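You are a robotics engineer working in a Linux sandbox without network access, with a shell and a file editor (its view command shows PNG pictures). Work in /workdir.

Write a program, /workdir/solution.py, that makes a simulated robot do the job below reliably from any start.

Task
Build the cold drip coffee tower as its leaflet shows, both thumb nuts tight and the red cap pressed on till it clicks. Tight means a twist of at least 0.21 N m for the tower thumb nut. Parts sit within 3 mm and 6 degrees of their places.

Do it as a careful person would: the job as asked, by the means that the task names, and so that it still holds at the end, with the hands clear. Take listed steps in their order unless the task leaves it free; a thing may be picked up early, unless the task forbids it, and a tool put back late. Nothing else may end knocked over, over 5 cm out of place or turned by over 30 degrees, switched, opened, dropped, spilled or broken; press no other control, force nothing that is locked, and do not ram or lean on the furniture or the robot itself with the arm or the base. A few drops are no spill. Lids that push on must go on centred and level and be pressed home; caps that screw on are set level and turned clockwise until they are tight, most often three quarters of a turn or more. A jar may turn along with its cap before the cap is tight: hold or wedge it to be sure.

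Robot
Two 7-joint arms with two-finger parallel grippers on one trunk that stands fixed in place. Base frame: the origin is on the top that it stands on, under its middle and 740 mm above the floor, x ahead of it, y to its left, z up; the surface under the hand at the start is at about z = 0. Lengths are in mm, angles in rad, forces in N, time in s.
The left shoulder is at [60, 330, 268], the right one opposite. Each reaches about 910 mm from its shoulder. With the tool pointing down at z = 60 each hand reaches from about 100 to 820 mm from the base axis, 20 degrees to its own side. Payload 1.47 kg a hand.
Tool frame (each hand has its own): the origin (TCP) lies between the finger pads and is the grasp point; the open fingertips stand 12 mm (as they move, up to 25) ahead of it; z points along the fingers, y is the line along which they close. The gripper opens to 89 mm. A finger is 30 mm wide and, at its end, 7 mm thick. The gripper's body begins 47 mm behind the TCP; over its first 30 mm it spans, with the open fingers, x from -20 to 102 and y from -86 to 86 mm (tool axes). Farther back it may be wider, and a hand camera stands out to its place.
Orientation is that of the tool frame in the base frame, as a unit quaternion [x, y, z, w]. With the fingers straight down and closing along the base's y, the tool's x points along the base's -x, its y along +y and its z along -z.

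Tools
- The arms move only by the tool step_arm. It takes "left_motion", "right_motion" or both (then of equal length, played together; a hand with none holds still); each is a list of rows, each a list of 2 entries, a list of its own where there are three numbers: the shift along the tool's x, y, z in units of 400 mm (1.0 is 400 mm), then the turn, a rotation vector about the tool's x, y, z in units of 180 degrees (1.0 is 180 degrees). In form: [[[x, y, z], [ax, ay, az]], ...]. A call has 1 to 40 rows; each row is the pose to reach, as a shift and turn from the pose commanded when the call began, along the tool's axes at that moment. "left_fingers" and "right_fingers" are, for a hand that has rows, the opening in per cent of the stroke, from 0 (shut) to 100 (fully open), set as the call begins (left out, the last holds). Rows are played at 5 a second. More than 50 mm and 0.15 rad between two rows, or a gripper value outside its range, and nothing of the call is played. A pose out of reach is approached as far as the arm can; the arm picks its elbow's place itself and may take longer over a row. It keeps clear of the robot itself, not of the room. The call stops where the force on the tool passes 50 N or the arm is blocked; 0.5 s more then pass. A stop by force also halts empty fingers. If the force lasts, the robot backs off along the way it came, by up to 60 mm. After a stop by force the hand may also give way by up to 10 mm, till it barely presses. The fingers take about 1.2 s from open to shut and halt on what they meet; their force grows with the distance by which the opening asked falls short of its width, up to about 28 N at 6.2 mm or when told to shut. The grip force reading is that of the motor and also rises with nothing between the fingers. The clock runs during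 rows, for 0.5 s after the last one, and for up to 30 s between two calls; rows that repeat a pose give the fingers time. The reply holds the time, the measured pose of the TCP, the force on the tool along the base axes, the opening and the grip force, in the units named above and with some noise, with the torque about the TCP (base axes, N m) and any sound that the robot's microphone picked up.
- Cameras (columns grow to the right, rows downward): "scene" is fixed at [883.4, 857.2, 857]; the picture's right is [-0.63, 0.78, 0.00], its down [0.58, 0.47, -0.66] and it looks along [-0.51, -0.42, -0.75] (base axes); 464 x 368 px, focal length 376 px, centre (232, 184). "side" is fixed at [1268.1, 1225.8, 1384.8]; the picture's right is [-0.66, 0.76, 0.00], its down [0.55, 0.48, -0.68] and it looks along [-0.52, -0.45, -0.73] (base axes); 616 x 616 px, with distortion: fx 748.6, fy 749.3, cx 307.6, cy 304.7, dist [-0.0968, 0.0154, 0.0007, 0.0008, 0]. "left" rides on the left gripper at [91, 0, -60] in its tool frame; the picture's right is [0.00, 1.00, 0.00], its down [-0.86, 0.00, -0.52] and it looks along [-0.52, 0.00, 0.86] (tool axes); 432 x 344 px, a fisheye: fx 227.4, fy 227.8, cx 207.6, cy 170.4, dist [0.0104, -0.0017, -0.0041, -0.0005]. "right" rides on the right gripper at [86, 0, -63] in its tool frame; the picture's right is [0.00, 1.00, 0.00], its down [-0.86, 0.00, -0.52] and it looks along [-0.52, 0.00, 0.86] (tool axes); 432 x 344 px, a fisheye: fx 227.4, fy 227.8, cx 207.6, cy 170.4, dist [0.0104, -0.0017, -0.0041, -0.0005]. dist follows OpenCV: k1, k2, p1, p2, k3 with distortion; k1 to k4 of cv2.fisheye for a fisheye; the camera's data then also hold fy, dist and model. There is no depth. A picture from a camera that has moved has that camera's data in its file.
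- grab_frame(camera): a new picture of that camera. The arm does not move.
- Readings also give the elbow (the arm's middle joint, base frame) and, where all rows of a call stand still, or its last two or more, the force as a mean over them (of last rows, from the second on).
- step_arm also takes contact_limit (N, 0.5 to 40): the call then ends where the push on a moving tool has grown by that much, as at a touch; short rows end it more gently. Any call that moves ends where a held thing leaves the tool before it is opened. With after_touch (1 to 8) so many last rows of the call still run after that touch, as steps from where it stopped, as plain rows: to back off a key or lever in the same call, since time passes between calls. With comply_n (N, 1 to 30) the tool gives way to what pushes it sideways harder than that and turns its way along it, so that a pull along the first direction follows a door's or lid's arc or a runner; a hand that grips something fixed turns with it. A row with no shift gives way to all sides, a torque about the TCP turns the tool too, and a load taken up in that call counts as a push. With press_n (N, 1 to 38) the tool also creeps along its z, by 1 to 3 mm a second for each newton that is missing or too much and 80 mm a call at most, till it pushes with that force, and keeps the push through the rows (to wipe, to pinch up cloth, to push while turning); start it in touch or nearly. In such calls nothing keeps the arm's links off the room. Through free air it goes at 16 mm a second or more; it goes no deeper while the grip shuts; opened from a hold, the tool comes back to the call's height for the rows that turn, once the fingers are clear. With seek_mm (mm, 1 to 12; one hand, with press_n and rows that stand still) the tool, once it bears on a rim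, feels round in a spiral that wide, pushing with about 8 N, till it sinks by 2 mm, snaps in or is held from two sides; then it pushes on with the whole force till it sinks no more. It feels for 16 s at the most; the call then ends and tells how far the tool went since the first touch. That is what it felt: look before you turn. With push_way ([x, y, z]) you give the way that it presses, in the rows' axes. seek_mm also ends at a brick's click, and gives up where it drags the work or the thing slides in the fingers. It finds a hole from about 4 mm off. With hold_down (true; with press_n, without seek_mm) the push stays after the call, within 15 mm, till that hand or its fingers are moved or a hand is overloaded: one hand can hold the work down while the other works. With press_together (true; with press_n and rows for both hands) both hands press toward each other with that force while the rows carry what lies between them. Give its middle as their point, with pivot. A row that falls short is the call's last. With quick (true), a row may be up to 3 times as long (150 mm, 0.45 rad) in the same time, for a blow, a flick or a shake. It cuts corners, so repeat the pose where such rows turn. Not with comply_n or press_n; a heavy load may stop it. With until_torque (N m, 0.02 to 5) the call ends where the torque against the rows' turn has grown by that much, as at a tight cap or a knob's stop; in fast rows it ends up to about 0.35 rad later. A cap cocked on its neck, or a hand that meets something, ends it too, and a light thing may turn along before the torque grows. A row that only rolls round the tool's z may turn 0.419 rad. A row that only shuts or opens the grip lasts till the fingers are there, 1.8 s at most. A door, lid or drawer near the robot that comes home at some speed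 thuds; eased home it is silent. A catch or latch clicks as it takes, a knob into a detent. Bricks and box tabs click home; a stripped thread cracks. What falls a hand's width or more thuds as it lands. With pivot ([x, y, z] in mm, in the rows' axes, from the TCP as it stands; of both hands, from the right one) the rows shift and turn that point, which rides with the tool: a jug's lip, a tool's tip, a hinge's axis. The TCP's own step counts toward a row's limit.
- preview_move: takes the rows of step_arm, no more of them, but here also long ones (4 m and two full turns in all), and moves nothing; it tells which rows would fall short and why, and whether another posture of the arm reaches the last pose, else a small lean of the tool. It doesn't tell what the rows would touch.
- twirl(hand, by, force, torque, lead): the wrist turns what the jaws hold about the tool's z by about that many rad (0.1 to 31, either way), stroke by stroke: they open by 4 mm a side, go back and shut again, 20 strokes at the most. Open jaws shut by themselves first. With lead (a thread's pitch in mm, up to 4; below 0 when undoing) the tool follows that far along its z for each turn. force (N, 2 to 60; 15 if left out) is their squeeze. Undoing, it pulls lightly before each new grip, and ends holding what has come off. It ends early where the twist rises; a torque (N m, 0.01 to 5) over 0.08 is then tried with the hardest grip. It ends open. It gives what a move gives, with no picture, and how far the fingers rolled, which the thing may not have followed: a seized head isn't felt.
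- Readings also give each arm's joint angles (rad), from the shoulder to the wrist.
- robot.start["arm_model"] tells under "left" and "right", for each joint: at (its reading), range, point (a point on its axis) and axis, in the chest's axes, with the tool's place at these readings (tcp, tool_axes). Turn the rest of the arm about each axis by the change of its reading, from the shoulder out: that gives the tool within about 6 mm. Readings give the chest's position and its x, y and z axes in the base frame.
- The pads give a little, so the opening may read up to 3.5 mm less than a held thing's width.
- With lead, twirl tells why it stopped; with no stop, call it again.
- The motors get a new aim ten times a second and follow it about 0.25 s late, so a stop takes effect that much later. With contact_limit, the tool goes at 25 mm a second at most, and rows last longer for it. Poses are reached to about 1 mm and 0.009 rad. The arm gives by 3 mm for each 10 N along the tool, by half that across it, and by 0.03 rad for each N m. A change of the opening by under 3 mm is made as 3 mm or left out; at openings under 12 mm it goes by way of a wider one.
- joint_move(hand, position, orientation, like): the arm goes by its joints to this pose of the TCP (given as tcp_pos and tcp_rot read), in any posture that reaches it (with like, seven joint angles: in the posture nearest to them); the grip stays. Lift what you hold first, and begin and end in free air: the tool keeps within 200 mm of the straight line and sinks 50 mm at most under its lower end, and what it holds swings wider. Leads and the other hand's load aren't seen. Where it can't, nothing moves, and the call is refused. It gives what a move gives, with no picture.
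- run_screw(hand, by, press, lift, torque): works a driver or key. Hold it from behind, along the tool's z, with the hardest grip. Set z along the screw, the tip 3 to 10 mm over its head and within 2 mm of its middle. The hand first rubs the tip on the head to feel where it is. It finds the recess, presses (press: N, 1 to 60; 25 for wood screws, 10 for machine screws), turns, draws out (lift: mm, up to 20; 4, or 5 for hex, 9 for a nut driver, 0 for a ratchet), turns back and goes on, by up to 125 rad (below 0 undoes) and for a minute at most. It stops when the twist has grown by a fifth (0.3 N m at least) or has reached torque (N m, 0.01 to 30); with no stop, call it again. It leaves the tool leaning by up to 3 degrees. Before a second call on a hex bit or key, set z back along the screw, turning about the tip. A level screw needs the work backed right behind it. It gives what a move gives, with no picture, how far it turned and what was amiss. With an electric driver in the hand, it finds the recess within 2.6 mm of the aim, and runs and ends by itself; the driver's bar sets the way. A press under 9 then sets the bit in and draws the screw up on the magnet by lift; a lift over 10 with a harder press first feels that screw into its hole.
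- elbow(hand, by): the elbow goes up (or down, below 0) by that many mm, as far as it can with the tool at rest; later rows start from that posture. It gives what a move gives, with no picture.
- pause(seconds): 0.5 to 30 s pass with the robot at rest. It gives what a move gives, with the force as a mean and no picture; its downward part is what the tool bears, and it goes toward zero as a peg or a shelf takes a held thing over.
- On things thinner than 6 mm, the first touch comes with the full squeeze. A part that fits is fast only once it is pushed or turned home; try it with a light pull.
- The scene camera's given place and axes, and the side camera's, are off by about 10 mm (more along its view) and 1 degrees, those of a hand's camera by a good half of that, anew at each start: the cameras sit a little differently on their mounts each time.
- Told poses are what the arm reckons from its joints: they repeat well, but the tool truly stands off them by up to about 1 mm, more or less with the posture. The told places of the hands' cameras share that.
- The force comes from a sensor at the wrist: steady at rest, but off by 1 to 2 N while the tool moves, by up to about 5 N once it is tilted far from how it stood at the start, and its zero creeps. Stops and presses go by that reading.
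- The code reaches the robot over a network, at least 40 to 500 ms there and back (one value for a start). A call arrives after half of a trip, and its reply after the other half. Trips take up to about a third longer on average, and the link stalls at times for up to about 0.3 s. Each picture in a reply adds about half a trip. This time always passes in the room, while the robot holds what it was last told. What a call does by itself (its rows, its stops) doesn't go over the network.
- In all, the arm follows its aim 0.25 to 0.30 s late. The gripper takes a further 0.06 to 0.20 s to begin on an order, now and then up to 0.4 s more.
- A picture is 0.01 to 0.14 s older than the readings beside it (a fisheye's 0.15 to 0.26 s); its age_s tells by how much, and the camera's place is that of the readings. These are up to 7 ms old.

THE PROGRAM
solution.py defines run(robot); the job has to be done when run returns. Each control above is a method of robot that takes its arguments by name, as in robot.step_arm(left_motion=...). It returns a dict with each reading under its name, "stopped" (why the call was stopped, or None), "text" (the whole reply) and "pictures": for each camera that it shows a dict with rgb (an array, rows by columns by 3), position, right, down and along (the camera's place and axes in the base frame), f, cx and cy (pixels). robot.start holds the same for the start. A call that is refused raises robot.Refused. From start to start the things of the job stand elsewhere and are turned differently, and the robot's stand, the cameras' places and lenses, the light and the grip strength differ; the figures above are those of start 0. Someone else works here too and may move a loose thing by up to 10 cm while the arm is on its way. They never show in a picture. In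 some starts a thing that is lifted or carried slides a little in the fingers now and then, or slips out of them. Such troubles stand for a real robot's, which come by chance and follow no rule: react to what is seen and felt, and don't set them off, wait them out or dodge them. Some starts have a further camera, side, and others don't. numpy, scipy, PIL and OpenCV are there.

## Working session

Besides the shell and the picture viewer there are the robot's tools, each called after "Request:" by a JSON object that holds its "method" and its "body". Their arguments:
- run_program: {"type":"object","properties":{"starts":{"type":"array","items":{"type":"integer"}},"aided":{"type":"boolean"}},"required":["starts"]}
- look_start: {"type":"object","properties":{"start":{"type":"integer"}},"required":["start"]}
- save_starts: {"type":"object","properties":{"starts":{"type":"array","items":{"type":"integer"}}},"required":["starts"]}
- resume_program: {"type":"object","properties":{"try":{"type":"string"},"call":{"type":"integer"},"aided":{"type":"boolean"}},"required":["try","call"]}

Start 0 reads:
time_s: 0.0
left_tcp_pos: [383.4, 513.6, 332.7]
left_tcp_rot: [0.0, 1.0, 0.0, 0.001]
left_contact_force: [0.0, 0.0, 0.0]
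left_moment: [0.0, 0.0, 0.0]
left_opening: 88.8
left_gripper_force: 0.0
left_joint angles: [-0.785, -0.374, 0.22, 2.101, 0.08, 1.405, 2.548]
left_elbow: [26.0, 280.1, 560.0]
right_tcp_pos: [462.2, 9.6, 291.4]
right_tcp_rot: [-0.001, 1.0, 0.0, 0.0]
right_contact_force: [0.0, 0.0, 0.0]
right_moment: [0.0, 0.0, 0.0]
right_opening: 88.8
right_gripper_force: 0.0
right_joint angles: [0.518, 0.166, 0.201, 1.66, -0.033, 1.319, -2.419]
right_elbow: [141.0, -272.0, 548.0]
chest position: [0.2, -0.1, 268.2]
chest axes: [[1.0, 0.0004, 0.0], [-0.0004, 1.0, 0.0], [0.0, 0.0, 1.0]]
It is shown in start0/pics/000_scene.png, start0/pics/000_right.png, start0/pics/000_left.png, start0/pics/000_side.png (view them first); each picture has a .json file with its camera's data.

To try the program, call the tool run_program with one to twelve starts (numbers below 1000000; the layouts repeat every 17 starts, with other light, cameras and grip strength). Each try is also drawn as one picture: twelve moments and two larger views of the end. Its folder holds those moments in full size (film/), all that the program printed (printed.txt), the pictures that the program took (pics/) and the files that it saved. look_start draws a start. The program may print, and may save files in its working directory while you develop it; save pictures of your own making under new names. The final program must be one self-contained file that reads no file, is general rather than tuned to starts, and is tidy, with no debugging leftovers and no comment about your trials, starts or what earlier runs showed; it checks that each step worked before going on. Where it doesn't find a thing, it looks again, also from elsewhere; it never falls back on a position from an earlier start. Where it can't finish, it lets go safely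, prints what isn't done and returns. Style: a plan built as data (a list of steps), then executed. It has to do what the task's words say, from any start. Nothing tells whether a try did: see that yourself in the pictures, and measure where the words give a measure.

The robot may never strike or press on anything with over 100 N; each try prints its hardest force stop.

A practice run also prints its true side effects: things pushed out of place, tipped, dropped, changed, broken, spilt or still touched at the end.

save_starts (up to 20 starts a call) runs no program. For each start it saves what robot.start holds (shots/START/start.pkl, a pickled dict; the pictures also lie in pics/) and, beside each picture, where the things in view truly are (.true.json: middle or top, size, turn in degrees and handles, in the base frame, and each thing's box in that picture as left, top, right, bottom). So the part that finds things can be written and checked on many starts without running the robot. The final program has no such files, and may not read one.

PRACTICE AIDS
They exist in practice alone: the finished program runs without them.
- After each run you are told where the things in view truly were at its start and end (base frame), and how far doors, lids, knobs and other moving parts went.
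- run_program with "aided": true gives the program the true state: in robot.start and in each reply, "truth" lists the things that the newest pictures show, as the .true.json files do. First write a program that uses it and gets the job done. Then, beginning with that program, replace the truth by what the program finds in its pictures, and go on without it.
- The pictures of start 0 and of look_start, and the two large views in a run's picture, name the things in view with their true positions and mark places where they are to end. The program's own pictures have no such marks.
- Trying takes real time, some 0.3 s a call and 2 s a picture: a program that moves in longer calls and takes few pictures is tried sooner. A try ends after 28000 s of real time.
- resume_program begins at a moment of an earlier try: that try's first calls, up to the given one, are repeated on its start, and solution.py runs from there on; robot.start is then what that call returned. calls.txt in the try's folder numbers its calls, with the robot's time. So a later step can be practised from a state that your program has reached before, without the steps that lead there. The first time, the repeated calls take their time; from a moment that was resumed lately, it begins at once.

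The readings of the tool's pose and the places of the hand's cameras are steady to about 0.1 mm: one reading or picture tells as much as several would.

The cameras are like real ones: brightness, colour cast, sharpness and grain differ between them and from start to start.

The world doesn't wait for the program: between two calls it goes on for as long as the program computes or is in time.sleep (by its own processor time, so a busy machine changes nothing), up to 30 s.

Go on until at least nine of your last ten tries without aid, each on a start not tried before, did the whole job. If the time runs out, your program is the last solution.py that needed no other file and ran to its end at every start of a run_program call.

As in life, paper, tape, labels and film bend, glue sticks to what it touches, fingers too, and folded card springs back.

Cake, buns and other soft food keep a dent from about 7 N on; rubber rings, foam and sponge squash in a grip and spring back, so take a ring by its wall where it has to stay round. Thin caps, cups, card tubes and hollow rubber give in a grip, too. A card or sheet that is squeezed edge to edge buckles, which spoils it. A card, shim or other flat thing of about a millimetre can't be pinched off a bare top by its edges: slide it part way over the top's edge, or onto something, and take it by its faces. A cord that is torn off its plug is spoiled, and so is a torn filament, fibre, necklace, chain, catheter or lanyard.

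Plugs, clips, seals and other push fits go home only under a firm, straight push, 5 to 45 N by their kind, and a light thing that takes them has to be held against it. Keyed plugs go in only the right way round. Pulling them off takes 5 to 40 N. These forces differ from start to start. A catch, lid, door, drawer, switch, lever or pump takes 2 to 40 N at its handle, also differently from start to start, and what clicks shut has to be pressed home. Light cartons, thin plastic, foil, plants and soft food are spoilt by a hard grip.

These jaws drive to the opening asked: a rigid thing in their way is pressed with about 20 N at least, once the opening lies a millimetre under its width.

```bash
cd /workdir; ls -laR . | head -50; for f in start0/pics/*.json; do echo $f; cat $f; echo; done; nproc; free -g; python3 -V; pip list 2>/dev/null
```

```text
.:
total 16
drwxr-xr-x  4 agent agent 4096 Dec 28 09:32 .
drwxr-xr-x 22 root  root  4096 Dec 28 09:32 ..
drwxr-xr-x  2 agent agent 4096 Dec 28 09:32 pics
drwxr-xr-x  3 agent agent 4096 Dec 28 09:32 start0

./pics:
total 8
drwxr-xr-x 2 agent agent 4096 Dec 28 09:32 .
drwxr-xr-x 4 agent agent 4096 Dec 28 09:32 ..

./start0:
total 12
drwxr-xr-x 3 agent agent 4096 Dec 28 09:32 .
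drwxr-xr-x 4 agent agent 4096 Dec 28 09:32 ..
drwxr-xr-x 2 agent agent 4096 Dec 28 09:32 pics

./start0/pics:
total 1352
drwxr-xr-x 2 agent agent   4096 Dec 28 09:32 .
drwxr-xr-x 3 agent agent   4096 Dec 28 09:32 ..
-rw-r--r-- 1 agent agent    268 Jan  1  1970 000_left.json
-rw-r--r-- 1 agent agent 197425 Jan  1  1970 000_left.png
-rw-r--r-- 1 agent agent    270 Jan  1  1970 000_right.json
-rw-r--r-- 1 agent agent 223525 Jan  1  1970 000_right.png
-rw-r--r-- 1 agent agent    193 Jan  1  1970 000_scene.json
-rw-r--r-- 1 agent agent 305161 Jan  1  1970 000_scene.png
-rw-r--r-- 1 agent agent    273 Jan  1  1970 000_side.json
-rw-r--r-- 1 agent agent 625839 Jan  1  1970 000_side.png
start0/pics/000_left.json
{"position": [292.1, 514.0, 392.5], "right": [0.0, 1.0, -0.0009], "down": [0.8557, 0.0004, 0.5176], "along": [0.5176, -0.0007, -0.8557], "f": 227.4, "cx": 207.6, "cy": 170.4, "fy": 227.8, "dist": [0.0104, -0.0017, -0.0041, -0.0005], "model": "fisheye", "age_s": 0.232}
start0/pics/000_right.json
{"position": [376.2, 10.7, 355.2], "right": [-0.0018, 1.0, -0.0008], "down": [0.8565, 0.0019, 0.5162], "along": [0.5162, 0.0003, -0.8565], "f": 227.4, "cx": 207.6, "cy": 170.4, "fy": 227.8, "dist": [0.0104, -0.0017, -0.0041, -0.0005], "model": "fisheye", "age_s": 0.214}
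start0/pics/000_scene.json
{"position": [883.4, 857.2, 857.0], "right": [-0.6314, 0.7754, 0.0], "down": [0.5833, 0.475, -0.6589], "along": [-0.5109, -0.416, -0.7523], "f": 376.1, "cx": 232.0, "cy": 184.0, "age_s": 0.092}
start0/pics/000_side.json
{"position": [1268.1, 1225.8, 1384.8], "right": [-0.6551, 0.7555, 0.0], "down": [0.5512, 0.4779, -0.684], "along": [-0.5168, -0.4481, -0.7295], "f": 748.6, "cx": 307.6, "cy": 304.7, "fy": 749.3, "dist": [-0.0968, 0.0154, 0.0007, 0.0008, 0], "model": "radial", "age_s": 0.1}
2
               total        used        free      shared  buff/cache   available
Mem:               3           0           3           0           0           3
Swap:              0           0           0
Python 3.13.15
```

View /workdir/start0/pics/000_scene.png

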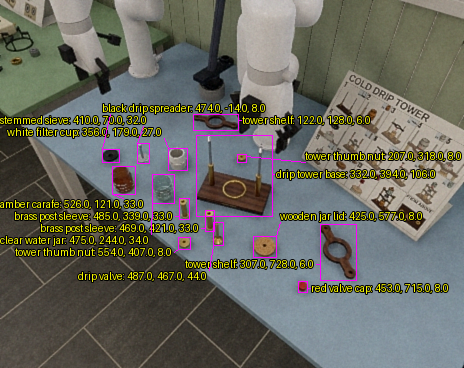

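View /workdir/start0/pics/000_side.png

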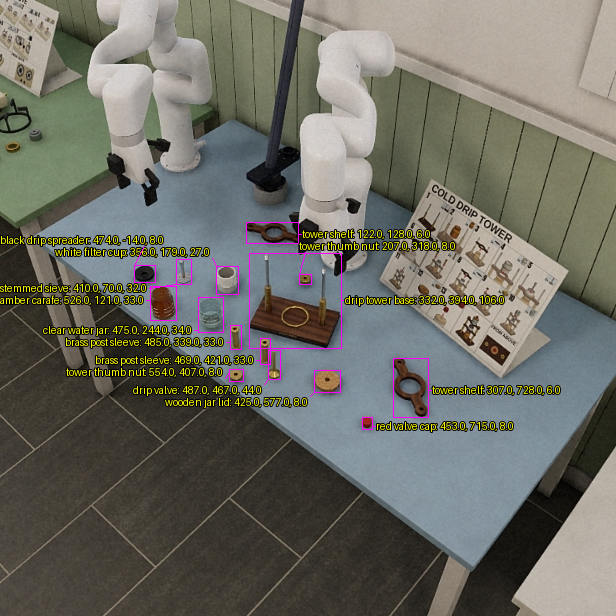

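View /workdir/start0/pics/000_right.png

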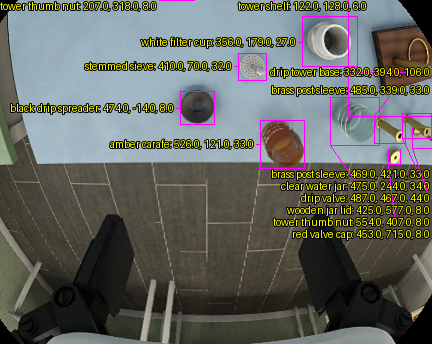

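View /workdir/start0/pics/000_left.png

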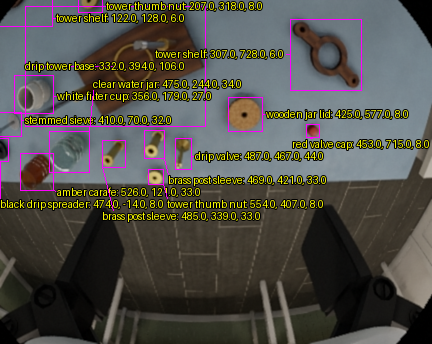

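Request:
{"method": "save_starts", "body": {"starts": [0,1,2,3,4,5,6,7,8,9,10,11,12,13,14,15,16]}}

```text
shots/0: start.pkl, pics/000_scene.true.json, pics/000_right.true.json, pics/000_left.true.json, pics/000_side.true.json
shots/1: start.pkl, pics/000_scene.true.json, pics/000_right.true.json, pics/000_left.true.json, pics/000_side.true.json
shots/2: start.pkl, pics/000_scene.true.json, pics/000_right.true.json, pics/000_left.true.json, pics/000_side.true.json
shots/3: start.pkl, pics/000_scene.true.json, pics/000_right.true.json, pics/000_left.true.json, pics/000_side.true.json
shots/4: start.pkl, pics/000_scene.true.json, pics/000_right.true.json, pics/000_left.true.json, pics/000_side.true.json
shots/5: start.pkl, pics/000_scene.true.json, pics/000_right.true.json, pics/000_left.true.json, pics/000_side.true.json
shots/6: start.pkl, pics/000_scene.true.json, pics/000_right.true.json, pics/000_left.true.json, pics/000_side.true.json
shots/7: start.pkl, pics/000_scene.true.json, pics/000_right.true.json, pics/000_left.true.json, pics/000_side.true.json
shots/8: start.pkl, pics/000_scene.true.json, pics/000_right.true.json, pics/000_left.true.json, pics/000_side.true.json
shots/9: start.pkl, pics/000_scene.true.json, pics/000_right.true.json, pics/000_left.true.json, pics/000_side.true.json
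shots/10: start.pkl, pics/000_scene.true.json, pics/000_right.true.json, pics/000_left.true.json, pics/000_side.true.json
shots/11: start.pkl, pics/000_scene.true.json, pics/000_right.true.json, pics/000_left.true.json, pics/000_side.true.json
shots/12: start.pkl, pics/000_scene.true.json, pics/000_right.true.json, pics/000_left.true.json, pics/000_side.true.json
shots/13: start.pkl, pics/000_scene.true.json, pics/000_right.true.json, pics/000_left.true.json, pics/000_side.true.json
shots/14: start.pkl, pics/000_scene.true.json, pics/000_right.true.json, pics/000_left.true.json, pics/000_side.true.json
shots/15: start.pkl, pics/000_scene.true.json, pics/000_right.true.json, pics/000_left.true.json, pics/000_side.true.json
shots/16: start.pkl, pics/000_scene.true.json, pics/000_right.true.json, pics/000_left.true.json, pics/000_side.true.json
```

```bash
cd /workdir; ls -R shots/0; cat shots/0/pics/000_scene.true.json; python3 -c "
import numpy, scipy, cv2, PIL; print(numpy.__version__, scipy.__version__, cv2.__version__, PIL.__version__)
import pickle
s=pickle.load(open('shots/0/start.pkl','rb'))
for k,v in s.items():
    if k!='pictures': print(k, v)
for k,v in s['pictures'].items(): print(k, {a:(b.shape if a=='rgb' else b) for a,b in v.items()})
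"; which gcc g++ clang; python3 -c "import torch"; python3 -c "import sklearn"; python3 -c "import matplotlib"; python3 -c "import numba"; python3 -c "import mujoco"
```

```text
shots/0:
pics
start.pkl

shots/0/pics:
000_left.json
000_left.png
000_left.true.json
000_right.json
000_right.png
000_right.true.json
000_scene.json
000_scene.png
000_scene.true.json
000_side.json
000_side.png
000_side.true.json
{"time_s": 0.0, "things": [{"name": "drip tower base", "centre": [332.0, 394.0, 106.0], "size": [202.0, 112.0, 212.0], "yaw": 113.0, "tilt": 0, "foot_top_z": [0.0, 212.0], "box": [196, 135, 272, 216]}, {"name": "amber carafe", "centre": [526.0, 121.0, 33.0], "size": [58.0, 58.0, 66.0], "yaw": -77.0, "tilt": 0, "foot_top_z": [0.0, 66.0], "box": [112, 166, 135, 194]}, {"name": "tower shelf", "centre": [122.0, 128.0, 6.0], "size": [168.0, 74.0, 12.0], "yaw": -68.0, "tilt": 0, "foot_top_z": [0.0, 12.0], "box": [193, 114, 238, 130]}, {"name": "white filter cup", "centre": [356.0, 179.0, 27.0], "size": [58.0, 58.0, 54.0], "yaw": -52.0, "tilt": 0, "foot_top_z": [0.0, 54.0], "box": [168, 148, 187, 170]}, {"name": "stemmed sieve", "centre": [410.0, 70.0, 32.0], "size": [40.0, 40.0, 64.0], "yaw": 134.0, "tilt": 0, "foot_top_z": [0.0, 64.0], "box": [137, 143, 149, 163]}, {"name": "black drip spreader", "centre": [474.0, -14.0, 8.0], "size": [52.0, 52.0, 15.0], "yaw": 166.0, "tilt": 0, "foot_top_z": [0.0, 15.0], "box": [102, 149, 119, 162]}, {"name": "brass post sleeve", "centre": [485.0, 339.0, 33.0], "size": [22.0, 22.0, 66.0], "yaw": -158.0, "tilt": 0, "foot_top_z": [0.0, 66.0], "box": [179, 198, 189, 219]}, {"name": "brass post sleeve", "centre": [469.0, 421.0, 33.0], "size": [22.0, 22.0, 66.0], "yaw": 81.0, "tilt": 0, "foot_top_z": [0.0, 66.0], "box": [205, 210, 214, 231]}, {"name":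 "tower shelf", "centre": [307.0, 728.0, 6.0], "size": [168.0, 74.0, 12.0], "yaw": -123.0, "tilt": 0, "foot_top_z": [0.0, 12.0], "box": [320, 224, 356, 280]}, {"name": "clear water jar", "centre": [475.0, 244.0, 34.0], "size": [58.0, 58.0, 68.0], "yaw": 179.0, "tilt": 0, "foot_top_z": [0.0, 68.0], "box": [152, 174, 174, 203]}, {"name": "drip valve", "centre": [487.0, 467.0, 44.0], "size": [28.0, 28.0, 88.0], "yaw": 81.0, "tilt": 0, "foot_top_z": [0.0, 88.0], "box": [213, 222, 223, 245]}, {"name": "wooden jar lid", "centre": [425.0, 577.0, 8.0], "size": [58.0, 58.0, 16.0], "yaw": -65.0, "tilt": 0, "foot_top_z": [0.0, 16.0], "box": [253, 236, 276, 257]}, {"name": "tower thumb nut", "centre": [207.0, 318.0, 8.0], "size": [30.0, 30.0, 15.0], "yaw": 106.0, "tilt": 0, "foot_top_z": [0.0, 15.0], "box": [237, 154, 246, 162]}, {"name": "tower thumb nut", "centre": [554.0, 407.0, 8.0], "size": [30.0, 30.0, 15.0], "yaw": 29.0, "tilt": 0, "foot_top_z": [0.0, 15.0], "box": [178, 237, 190, 249]}, {"name": "red valve cap", "centre": [453.0, 715.0, 8.0], "size": [22.0, 22.0, 16.0], "yaw": 127.0, "tilt": 0, "foot_top_z": [0.0, 16.0], "box": [298, 281, 307, 292]}]}2.3.5 1.16.1 4.12.0 12.3.0
stopped None
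text time_s: 0.0
left_tcp_pos: [383.4, 513.6, 332.7]
left_tcp_rot: [0.0, 1.0, 0.0, 0.001]
left_contact_force: [0.0, 0.0, 0.0]
left_moment: [0.0, 0.0, 0.0]
left_opening: 88.8
left_gripper_force: 0.0
left_joint angles: [-0.785, -0.374, 0.22, 2.101, 0.08, 1.405, 2.548]
left_elbow: [26.0, 280.1, 560.0]
right_tcp_pos: [462.2, 9.6, 291.4]
right_tcp_rot: [-0.001, 1.0, 0.0, 0.0]
right_contact_force: [0.0, 0.0, 0.0]
right_moment: [0.0, 0.0, 0.0]
right_opening: 88.8
right_gripper_force: 0.0
right_joint angles: [0.518, 0.166, 0.201, 1.66, -0.033, 1.319, -2.419]
right_elbow: [141.0, -272.0, 548.0]
chest position: [0.2, -0.1, 268.2]
chest axes: [[1.0, 0.0004, 0.0], [-0.0004, 1.0, 0.0], [0.0, 0.0, 1.0]]
time_s 0.0
left_tcp_pos [383.4, 513.6, 332.7]
left_tcp_rot [0.0, 1.0, 0.0, 0.001]
left_contact_force [0.0, 0.0, 0.0]
left_moment [0.0, 0.0, 0.0]
left_opening 88.8
left_gripper_force 0.0
left_joint angles [-0.785, -0.374, 0.22, 2.101, 0.08, 1.405, 2.548]
left_elbow [26.0, 280.1, 560.0]
right_tcp_pos [462.2, 9.6, 291.4]
right_tcp_rot [-0.001, 1.0, 0.0, 0.0]
right_contact_force [0.0, 0.0, 0.0]
right_moment [0.0, 0.0, 0.0]
right_opening 88.8
right_gripper_force 0.0
right_joint angles [0.518, 0.166, 0.201, 1.66, -0.033, 1.319, -2.419]
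right_elbow [141.0, -272.0, 548.0]
chest position [0.2, -0.1, 268.2]
chest axes [[1.0, 0.0004, 0.0], [-0.0004, 1.0, 0.0], [0.0, 0.0, 1.0]]
arm_model {'left': {'at': [-0.7847, -0.37315, 0.21921, 2.10173, 0.08098, 1.40464, 2.54818], 'range': [[-3.05433, 3.05433], [-2.02458, 2.05949], [-3.05433, 3.05433], [-0.05236, 3.15905], [-3.05433, 3.05433], [-1.65806, 3.10669], [-3.05433, 3.05433]], 'point': [[60.0, 330.0, 0.0], [60.0, 330.0, 0.0], [-15.6, 254.5, 272.9], [26.2, 280.1, 291.5], [320.3, 471.0, 311.4], [320.3, 471.0, 311.4], [383.4, 513.5, 214.4]], 'axis': [[0.0, 0.0, -1.0], [-0.7067, 0.7075, 0.0], [0.258, 0.2577, -0.9312], [-0.5465, 0.8337, 0.0793], [-0.8177, -0.5516, 0.1646], [-0.5593, 0.829, -0.0005], [-0.0009, 0.0, 1.0]], 'slides': [False, False, False, False, False, False, False], 'tcp': [383.6, 513.5, 64.6], 'tool_axes': [[-1.0, -0.0001, -0.0009], [-0.0001, 1.0, 0.0], [0.0009, 0.0, -1.0]]}, 'right': {'at': [0.51801, 0.16668, 0.20141, 1.65946, -0.03386, 1.31964, -2.41833], 'range': [[-3.05433, 3.05433], [-2.02458, 2.05949], [-3.05433, 3.05433], [-0.05236, 3.15905], [-3.05433, 3.05433], [-1.65806, 3.10669], [-3.05433, 3.05433]], 'point': [[60.0, -330.0, 0.0], [60.0, -330.0, 0.0], [102.2, -305.9, 289.0], [141.1, -271.7, 280.4], [405.5, -40.9, 270.1], [405.5, -40.9, 270.1], [462.3, 9.5, 173.0]], 'axis': [[0.0, 0.0, 1.0], [-0.4952, 0.8688, 0.0], [0.1441, 0.0821, 0.9861], [-0.6565, 0.7536, 0.0332], [0.7248, 0.6423, -0.2493], [-0.6632, 0.7484, 0.0004], [-0.0009, -0.0002, -1.0]], 'slides': [False, False, False, False, False, False, False], 'tcp': [462.2, 9.5, 23.2], 'tool_axes': [[-1.0, -0.0019, 0.0009], [-0.0019, 1.0, -0.0002], [-0.0009, -0.0002, -1.0]]}}
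scene {'position': array([883.4, 857.2, 857. ]), 'right': array([-0.6314,  0.7754,  0.    ]), 'down': array([ 0.5833,  0.475 , -0.6589]), 'along': array([-0.5109, -0.416 , -0.7523]), 'f': 376.1, 'cx': 232.0, 'cy': 184.0, 'age_s': 0.092, 'rgb': (368, 464, 3)}
right {'position': array([376.2,  10.7, 355.2]), 'right': array([-1.8e-03,  1.0e+00, -8.0e-04]), 'down': array([0.8565, 0.0019, 0.5162]), 'along': array([ 5.162e-01,  3.000e-04, -8.565e-01]), 'f': 227.4, 'cx': 207.6, 'cy': 170.4, 'fy': 227.8, 'dist': array([ 0.0104, -0.0017, -0.0041, -0.0005]), 'model': 'fisheye', 'age_s': 0.214, 'rgb': (344, 432, 3)}
left {'position': array([292.1, 514. , 392.5]), 'right': array([ 0.e+00,  1.e+00, -9.e-04]), 'down': array([8.557e-01, 4.000e-04, 5.176e-01]), 'along': array([ 5.176e-01, -7.000e-04, -8.557e-01]), 'f': 227.4, 'cx': 207.6, 'cy': 170.4, 'fy': 227.8, 'dist': array([ 0.0104, -0.0017, -0.0041, -0.0005]), 'model': 'fisheye', 'age_s': 0.232, 'rgb': (344, 432, 3)}
side {'position': array([1268.1, 1225.8, 1384.8]), 'right': array([-0.6551,  0.7555,  0.    ]), 'down': array([ 0.5512,  0.4779, -0.684 ]), 'along': array([-0.5168, -0.4481, -0.7295]), 'f': 748.6, 'cx': 307.6, 'cy': 304.7, 'fy': 749.3, 'dist': array([-0.0968,  0.0154,  0.0007,  0.0008,  0.    ]), 'model': 'radial', 'age_s': 0.1, 'rgb': (616, 616, 3)}which: no gcc in (/usr/local/sbin:/usr/local/bin:/usr/sbin:/usr/bin:/sbin:/bin)
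which: no g++ in (/usr/local/sbin:/usr/local/bin:/usr/sbin:/usr/bin:/sbin:/bin)
which: no clang in (/usr/local/sbin:/usr/local/bin:/usr/sbin:/usr/bin:/sbin:/bin)
Traceback (most recent call last):
  File "<string>", line 1, in <module>
    import torch
ModuleNotFoundError: No module named 'torch'
Traceback (most recent call last):
  File "<string>", line 1, in <module>
    import sklearn
ModuleNotFoundError: No module named 'sklearn'
Traceback (most recent call last):
  File "<string>", line 1, in <module>
    import matplotlib
ModuleNotFoundError: No module named 'matplotlib'
Traceback (most recent call last):
  File "<string>", line 1, in <module>
    import numba
ModuleNotFoundError: No module named 'numba'
```

```bash
cd /workdir; mkdir -p v dev; python3 -c "
import cv2, numpy as np
ims=[cv2.imread(f'shots/{i}/pics/000_side.png') for i in range(17)]
print([i.shape for i in ims])
ims=[cv2.resize(i,(616,616)) for i in ims]+[np.zeros((616,616,3),np.uint8)]
for k in range(3):
    a=ims[6*k:6*k+6]
    cv2.imwrite(f'v/side{k}.png', np.vstack([np.hstack(a[:3]),np.hstack(a[3:])]))
"
python3 - <<'E'
import json,pickle
for i in range(17):
    s=pickle.load(open(f'/workdir/shots/{i}/start.pkl','rb'))
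    print(i, s['left_tcp_pos'], s['right_tcp_pos'], s['chest position'], s['arm_model']['left']['point'][0], {k:(v['rgb'].shape[:2],v['f']) for k,v in s['pictures'].items()})
E
```

```text
[(616, 616, 3), (616, 616, 3), (616, 616, 3), (616, 616, 3), (616, 616, 3), (616, 616, 3), (616, 616, 3), (616, 616, 3), (616, 616, 3), (616, 616, 3), (616, 616, 3), (616, 616, 3), (616, 616, 3), (616, 616, 3), (616, 616, 3), (616, 616, 3), (616, 616, 3)]
0 [383.4, 513.6, 332.7] [462.2, 9.6, 291.4] [0.2, -0.1, 268.2] [60.0, 330.0, 0.0] {'scene': ((368, 464), 376.1), 'right': ((344, 432), 227.4), 'left': ((344, 432), 227.4), 'side': ((616, 616), 748.6)}
1 [415.7, 491.8, 340.3] [545.2, 9.7, 254.5] [0.0, 0.1, 268.0] [60.0, 330.0, 0.0] {'scene': ((368, 464), 470.2), 'right': ((344, 432), 227.4), 'left': ((344, 432), 227.4), 'side': ((616, 616), 463.5)}
2 [69.4, 730.6, 281.1] [456.4, 75.2, 279.1] [-0.1, 0.1, 268.0] [60.0, 330.0, 0.0] {'scene': ((368, 464), 505.5), 'right': ((344, 432), 227.4), 'left': ((344, 432), 227.4), 'side': ((616, 616), 487.6)}
3 [342.9, 406.8, 339.3] [549.5, -329.6, 216.6] [0.1, -0.1, 268.0] [60.0, 330.0, 0.0] {'scene': ((368, 464), 338.9), 'right': ((344, 432), 227.4), 'left': ((344, 432), 227.4), 'side': ((616, 616), 583.3)}
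4 [342.7, 420.6, 353.1] [549.8, -330.0, 216.4] [-0.1, -0.1, 268.1] [60.0, 330.0, 0.0] {'scene': ((368, 464), 475.0), 'right': ((344, 432), 227.4), 'left': ((344, 432), 227.4), 'side': ((616, 616), 687.0)}
5 [409.9, 215.3, 302.5] [377.9, -103.1, 291.2] [-0.2, 0.1, 267.9] [60.0, 330.0, 0.0] {'scene': ((368, 464), 205.9), 'right': ((344, 432), 227.4), 'left': ((344, 432), 227.4), 'side': ((616, 616), 736.0)}
6 [351.9, 535.7, 324.6] [385.6, 69.3, 342.9] [-0.0, -0.0, 268.0] [60.0, 330.0, 0.0] {'scene': ((368, 464), 405.0), 'right': ((344, 432), 227.4), 'left': ((344, 432), 227.4), 'side': ((616, 616), 748.6)}
7 [419.9, 486.5, 253.7] [491.6, -54.7, 352.9] [-0.1, -0.0, 267.9] [60.0, 330.0, 0.0] {'scene': ((368, 464), 367.3), 'right': ((344, 432), 227.4), 'left': ((344, 432), 227.4), 'side': ((616, 616), 748.6)}
8 [401.3, 429.2, 300.2] [386.9, 59.9, 306.3] [-0.0, 0.1, 268.0] [60.0, 330.0, 0.0] {'scene': ((368, 464), 421.2), 'right': ((344, 432), 227.4), 'left': ((344, 432), 227.4), 'side': ((616, 616), 711.0)}
9 [369.1, 523.6, 345.0] [462.5, 5.2, 345.9] [-0.0, 0.1, 268.1] [60.0, 330.0, 0.0] {'scene': ((368, 464), 340.6), 'right': ((344, 432), 227.4), 'left': ((344, 432), 227.4), 'side': ((616, 616), 588.6)}
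10 [431.0, 168.4, 279.0] [380.5, -92.6, 290.3] [0.1, 0.0, 268.0] [60.0, 330.0, 0.0] {'scene': ((368, 464), 505.5), 'right': ((344, 432), 227.4), 'left': ((344, 432), 227.4), 'side': ((616, 616), 464.4)}
11 [363.7, 394.8, 322.7] [388.3, 51.5, 278.9] [0.1, -0.0, 267.9] [60.0, 330.0, 0.0] {'scene': ((368, 464), 455.3), 'right': ((344, 432), 227.4), 'left': ((344, 432), 227.4), 'side': ((616, 616), 748.6)}
12 [410.9, 465.9, 277.2] [387.1, 60.6, 311.8] [0.1, 0.1, 267.9] [60.0, 330.0, 0.0] {'scene': ((368, 464), 505.5), 'right': ((344, 432), 227.4), 'left': ((344, 432), 227.4), 'side': ((616, 616), 669.4)}
13 [383.4, 520.1, 359.5] [388.1, 48.0, 316.0] [0.1, 0.1, 268.1] [60.0, 330.0, 0.0] {'scene': ((368, 464), 379.1), 'right': ((344, 432), 227.4), 'left': ((344, 432), 227.4), 'side': ((616, 616), 710.6)}
14 [363.4, 527.9, 359.4] [462.4, 6.0, 250.3] [-0.0, -0.0, 267.8] [60.0, 330.0, 0.0] {'scene': ((368, 464), 376.9), 'right': ((344, 432), 227.4), 'left': ((344, 432), 227.4), 'side': ((616, 616), 748.6)}
15 [371.7, 521.7, 332.1] [536.6, 24.8, 254.0] [0.0, 0.0, 268.0] [60.0, 330.0, 0.0] {'scene': ((368, 464), 366.8), 'right': ((344, 432), 227.4), 'left': ((344, 432), 227.4), 'side': ((616, 616), 748.6)}
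16 [360.6, 488.8, 359.3] [463.1, 6.7, 316.6] [0.0, -0.1, 268.0] [60.0, 330.0, 0.0] {'scene': ((368, 464), 376.8), 'right': ((344, 432), 227.4), 'left': ((344, 432), 227.4), 'side': ((616, 616), 582.8)}
```

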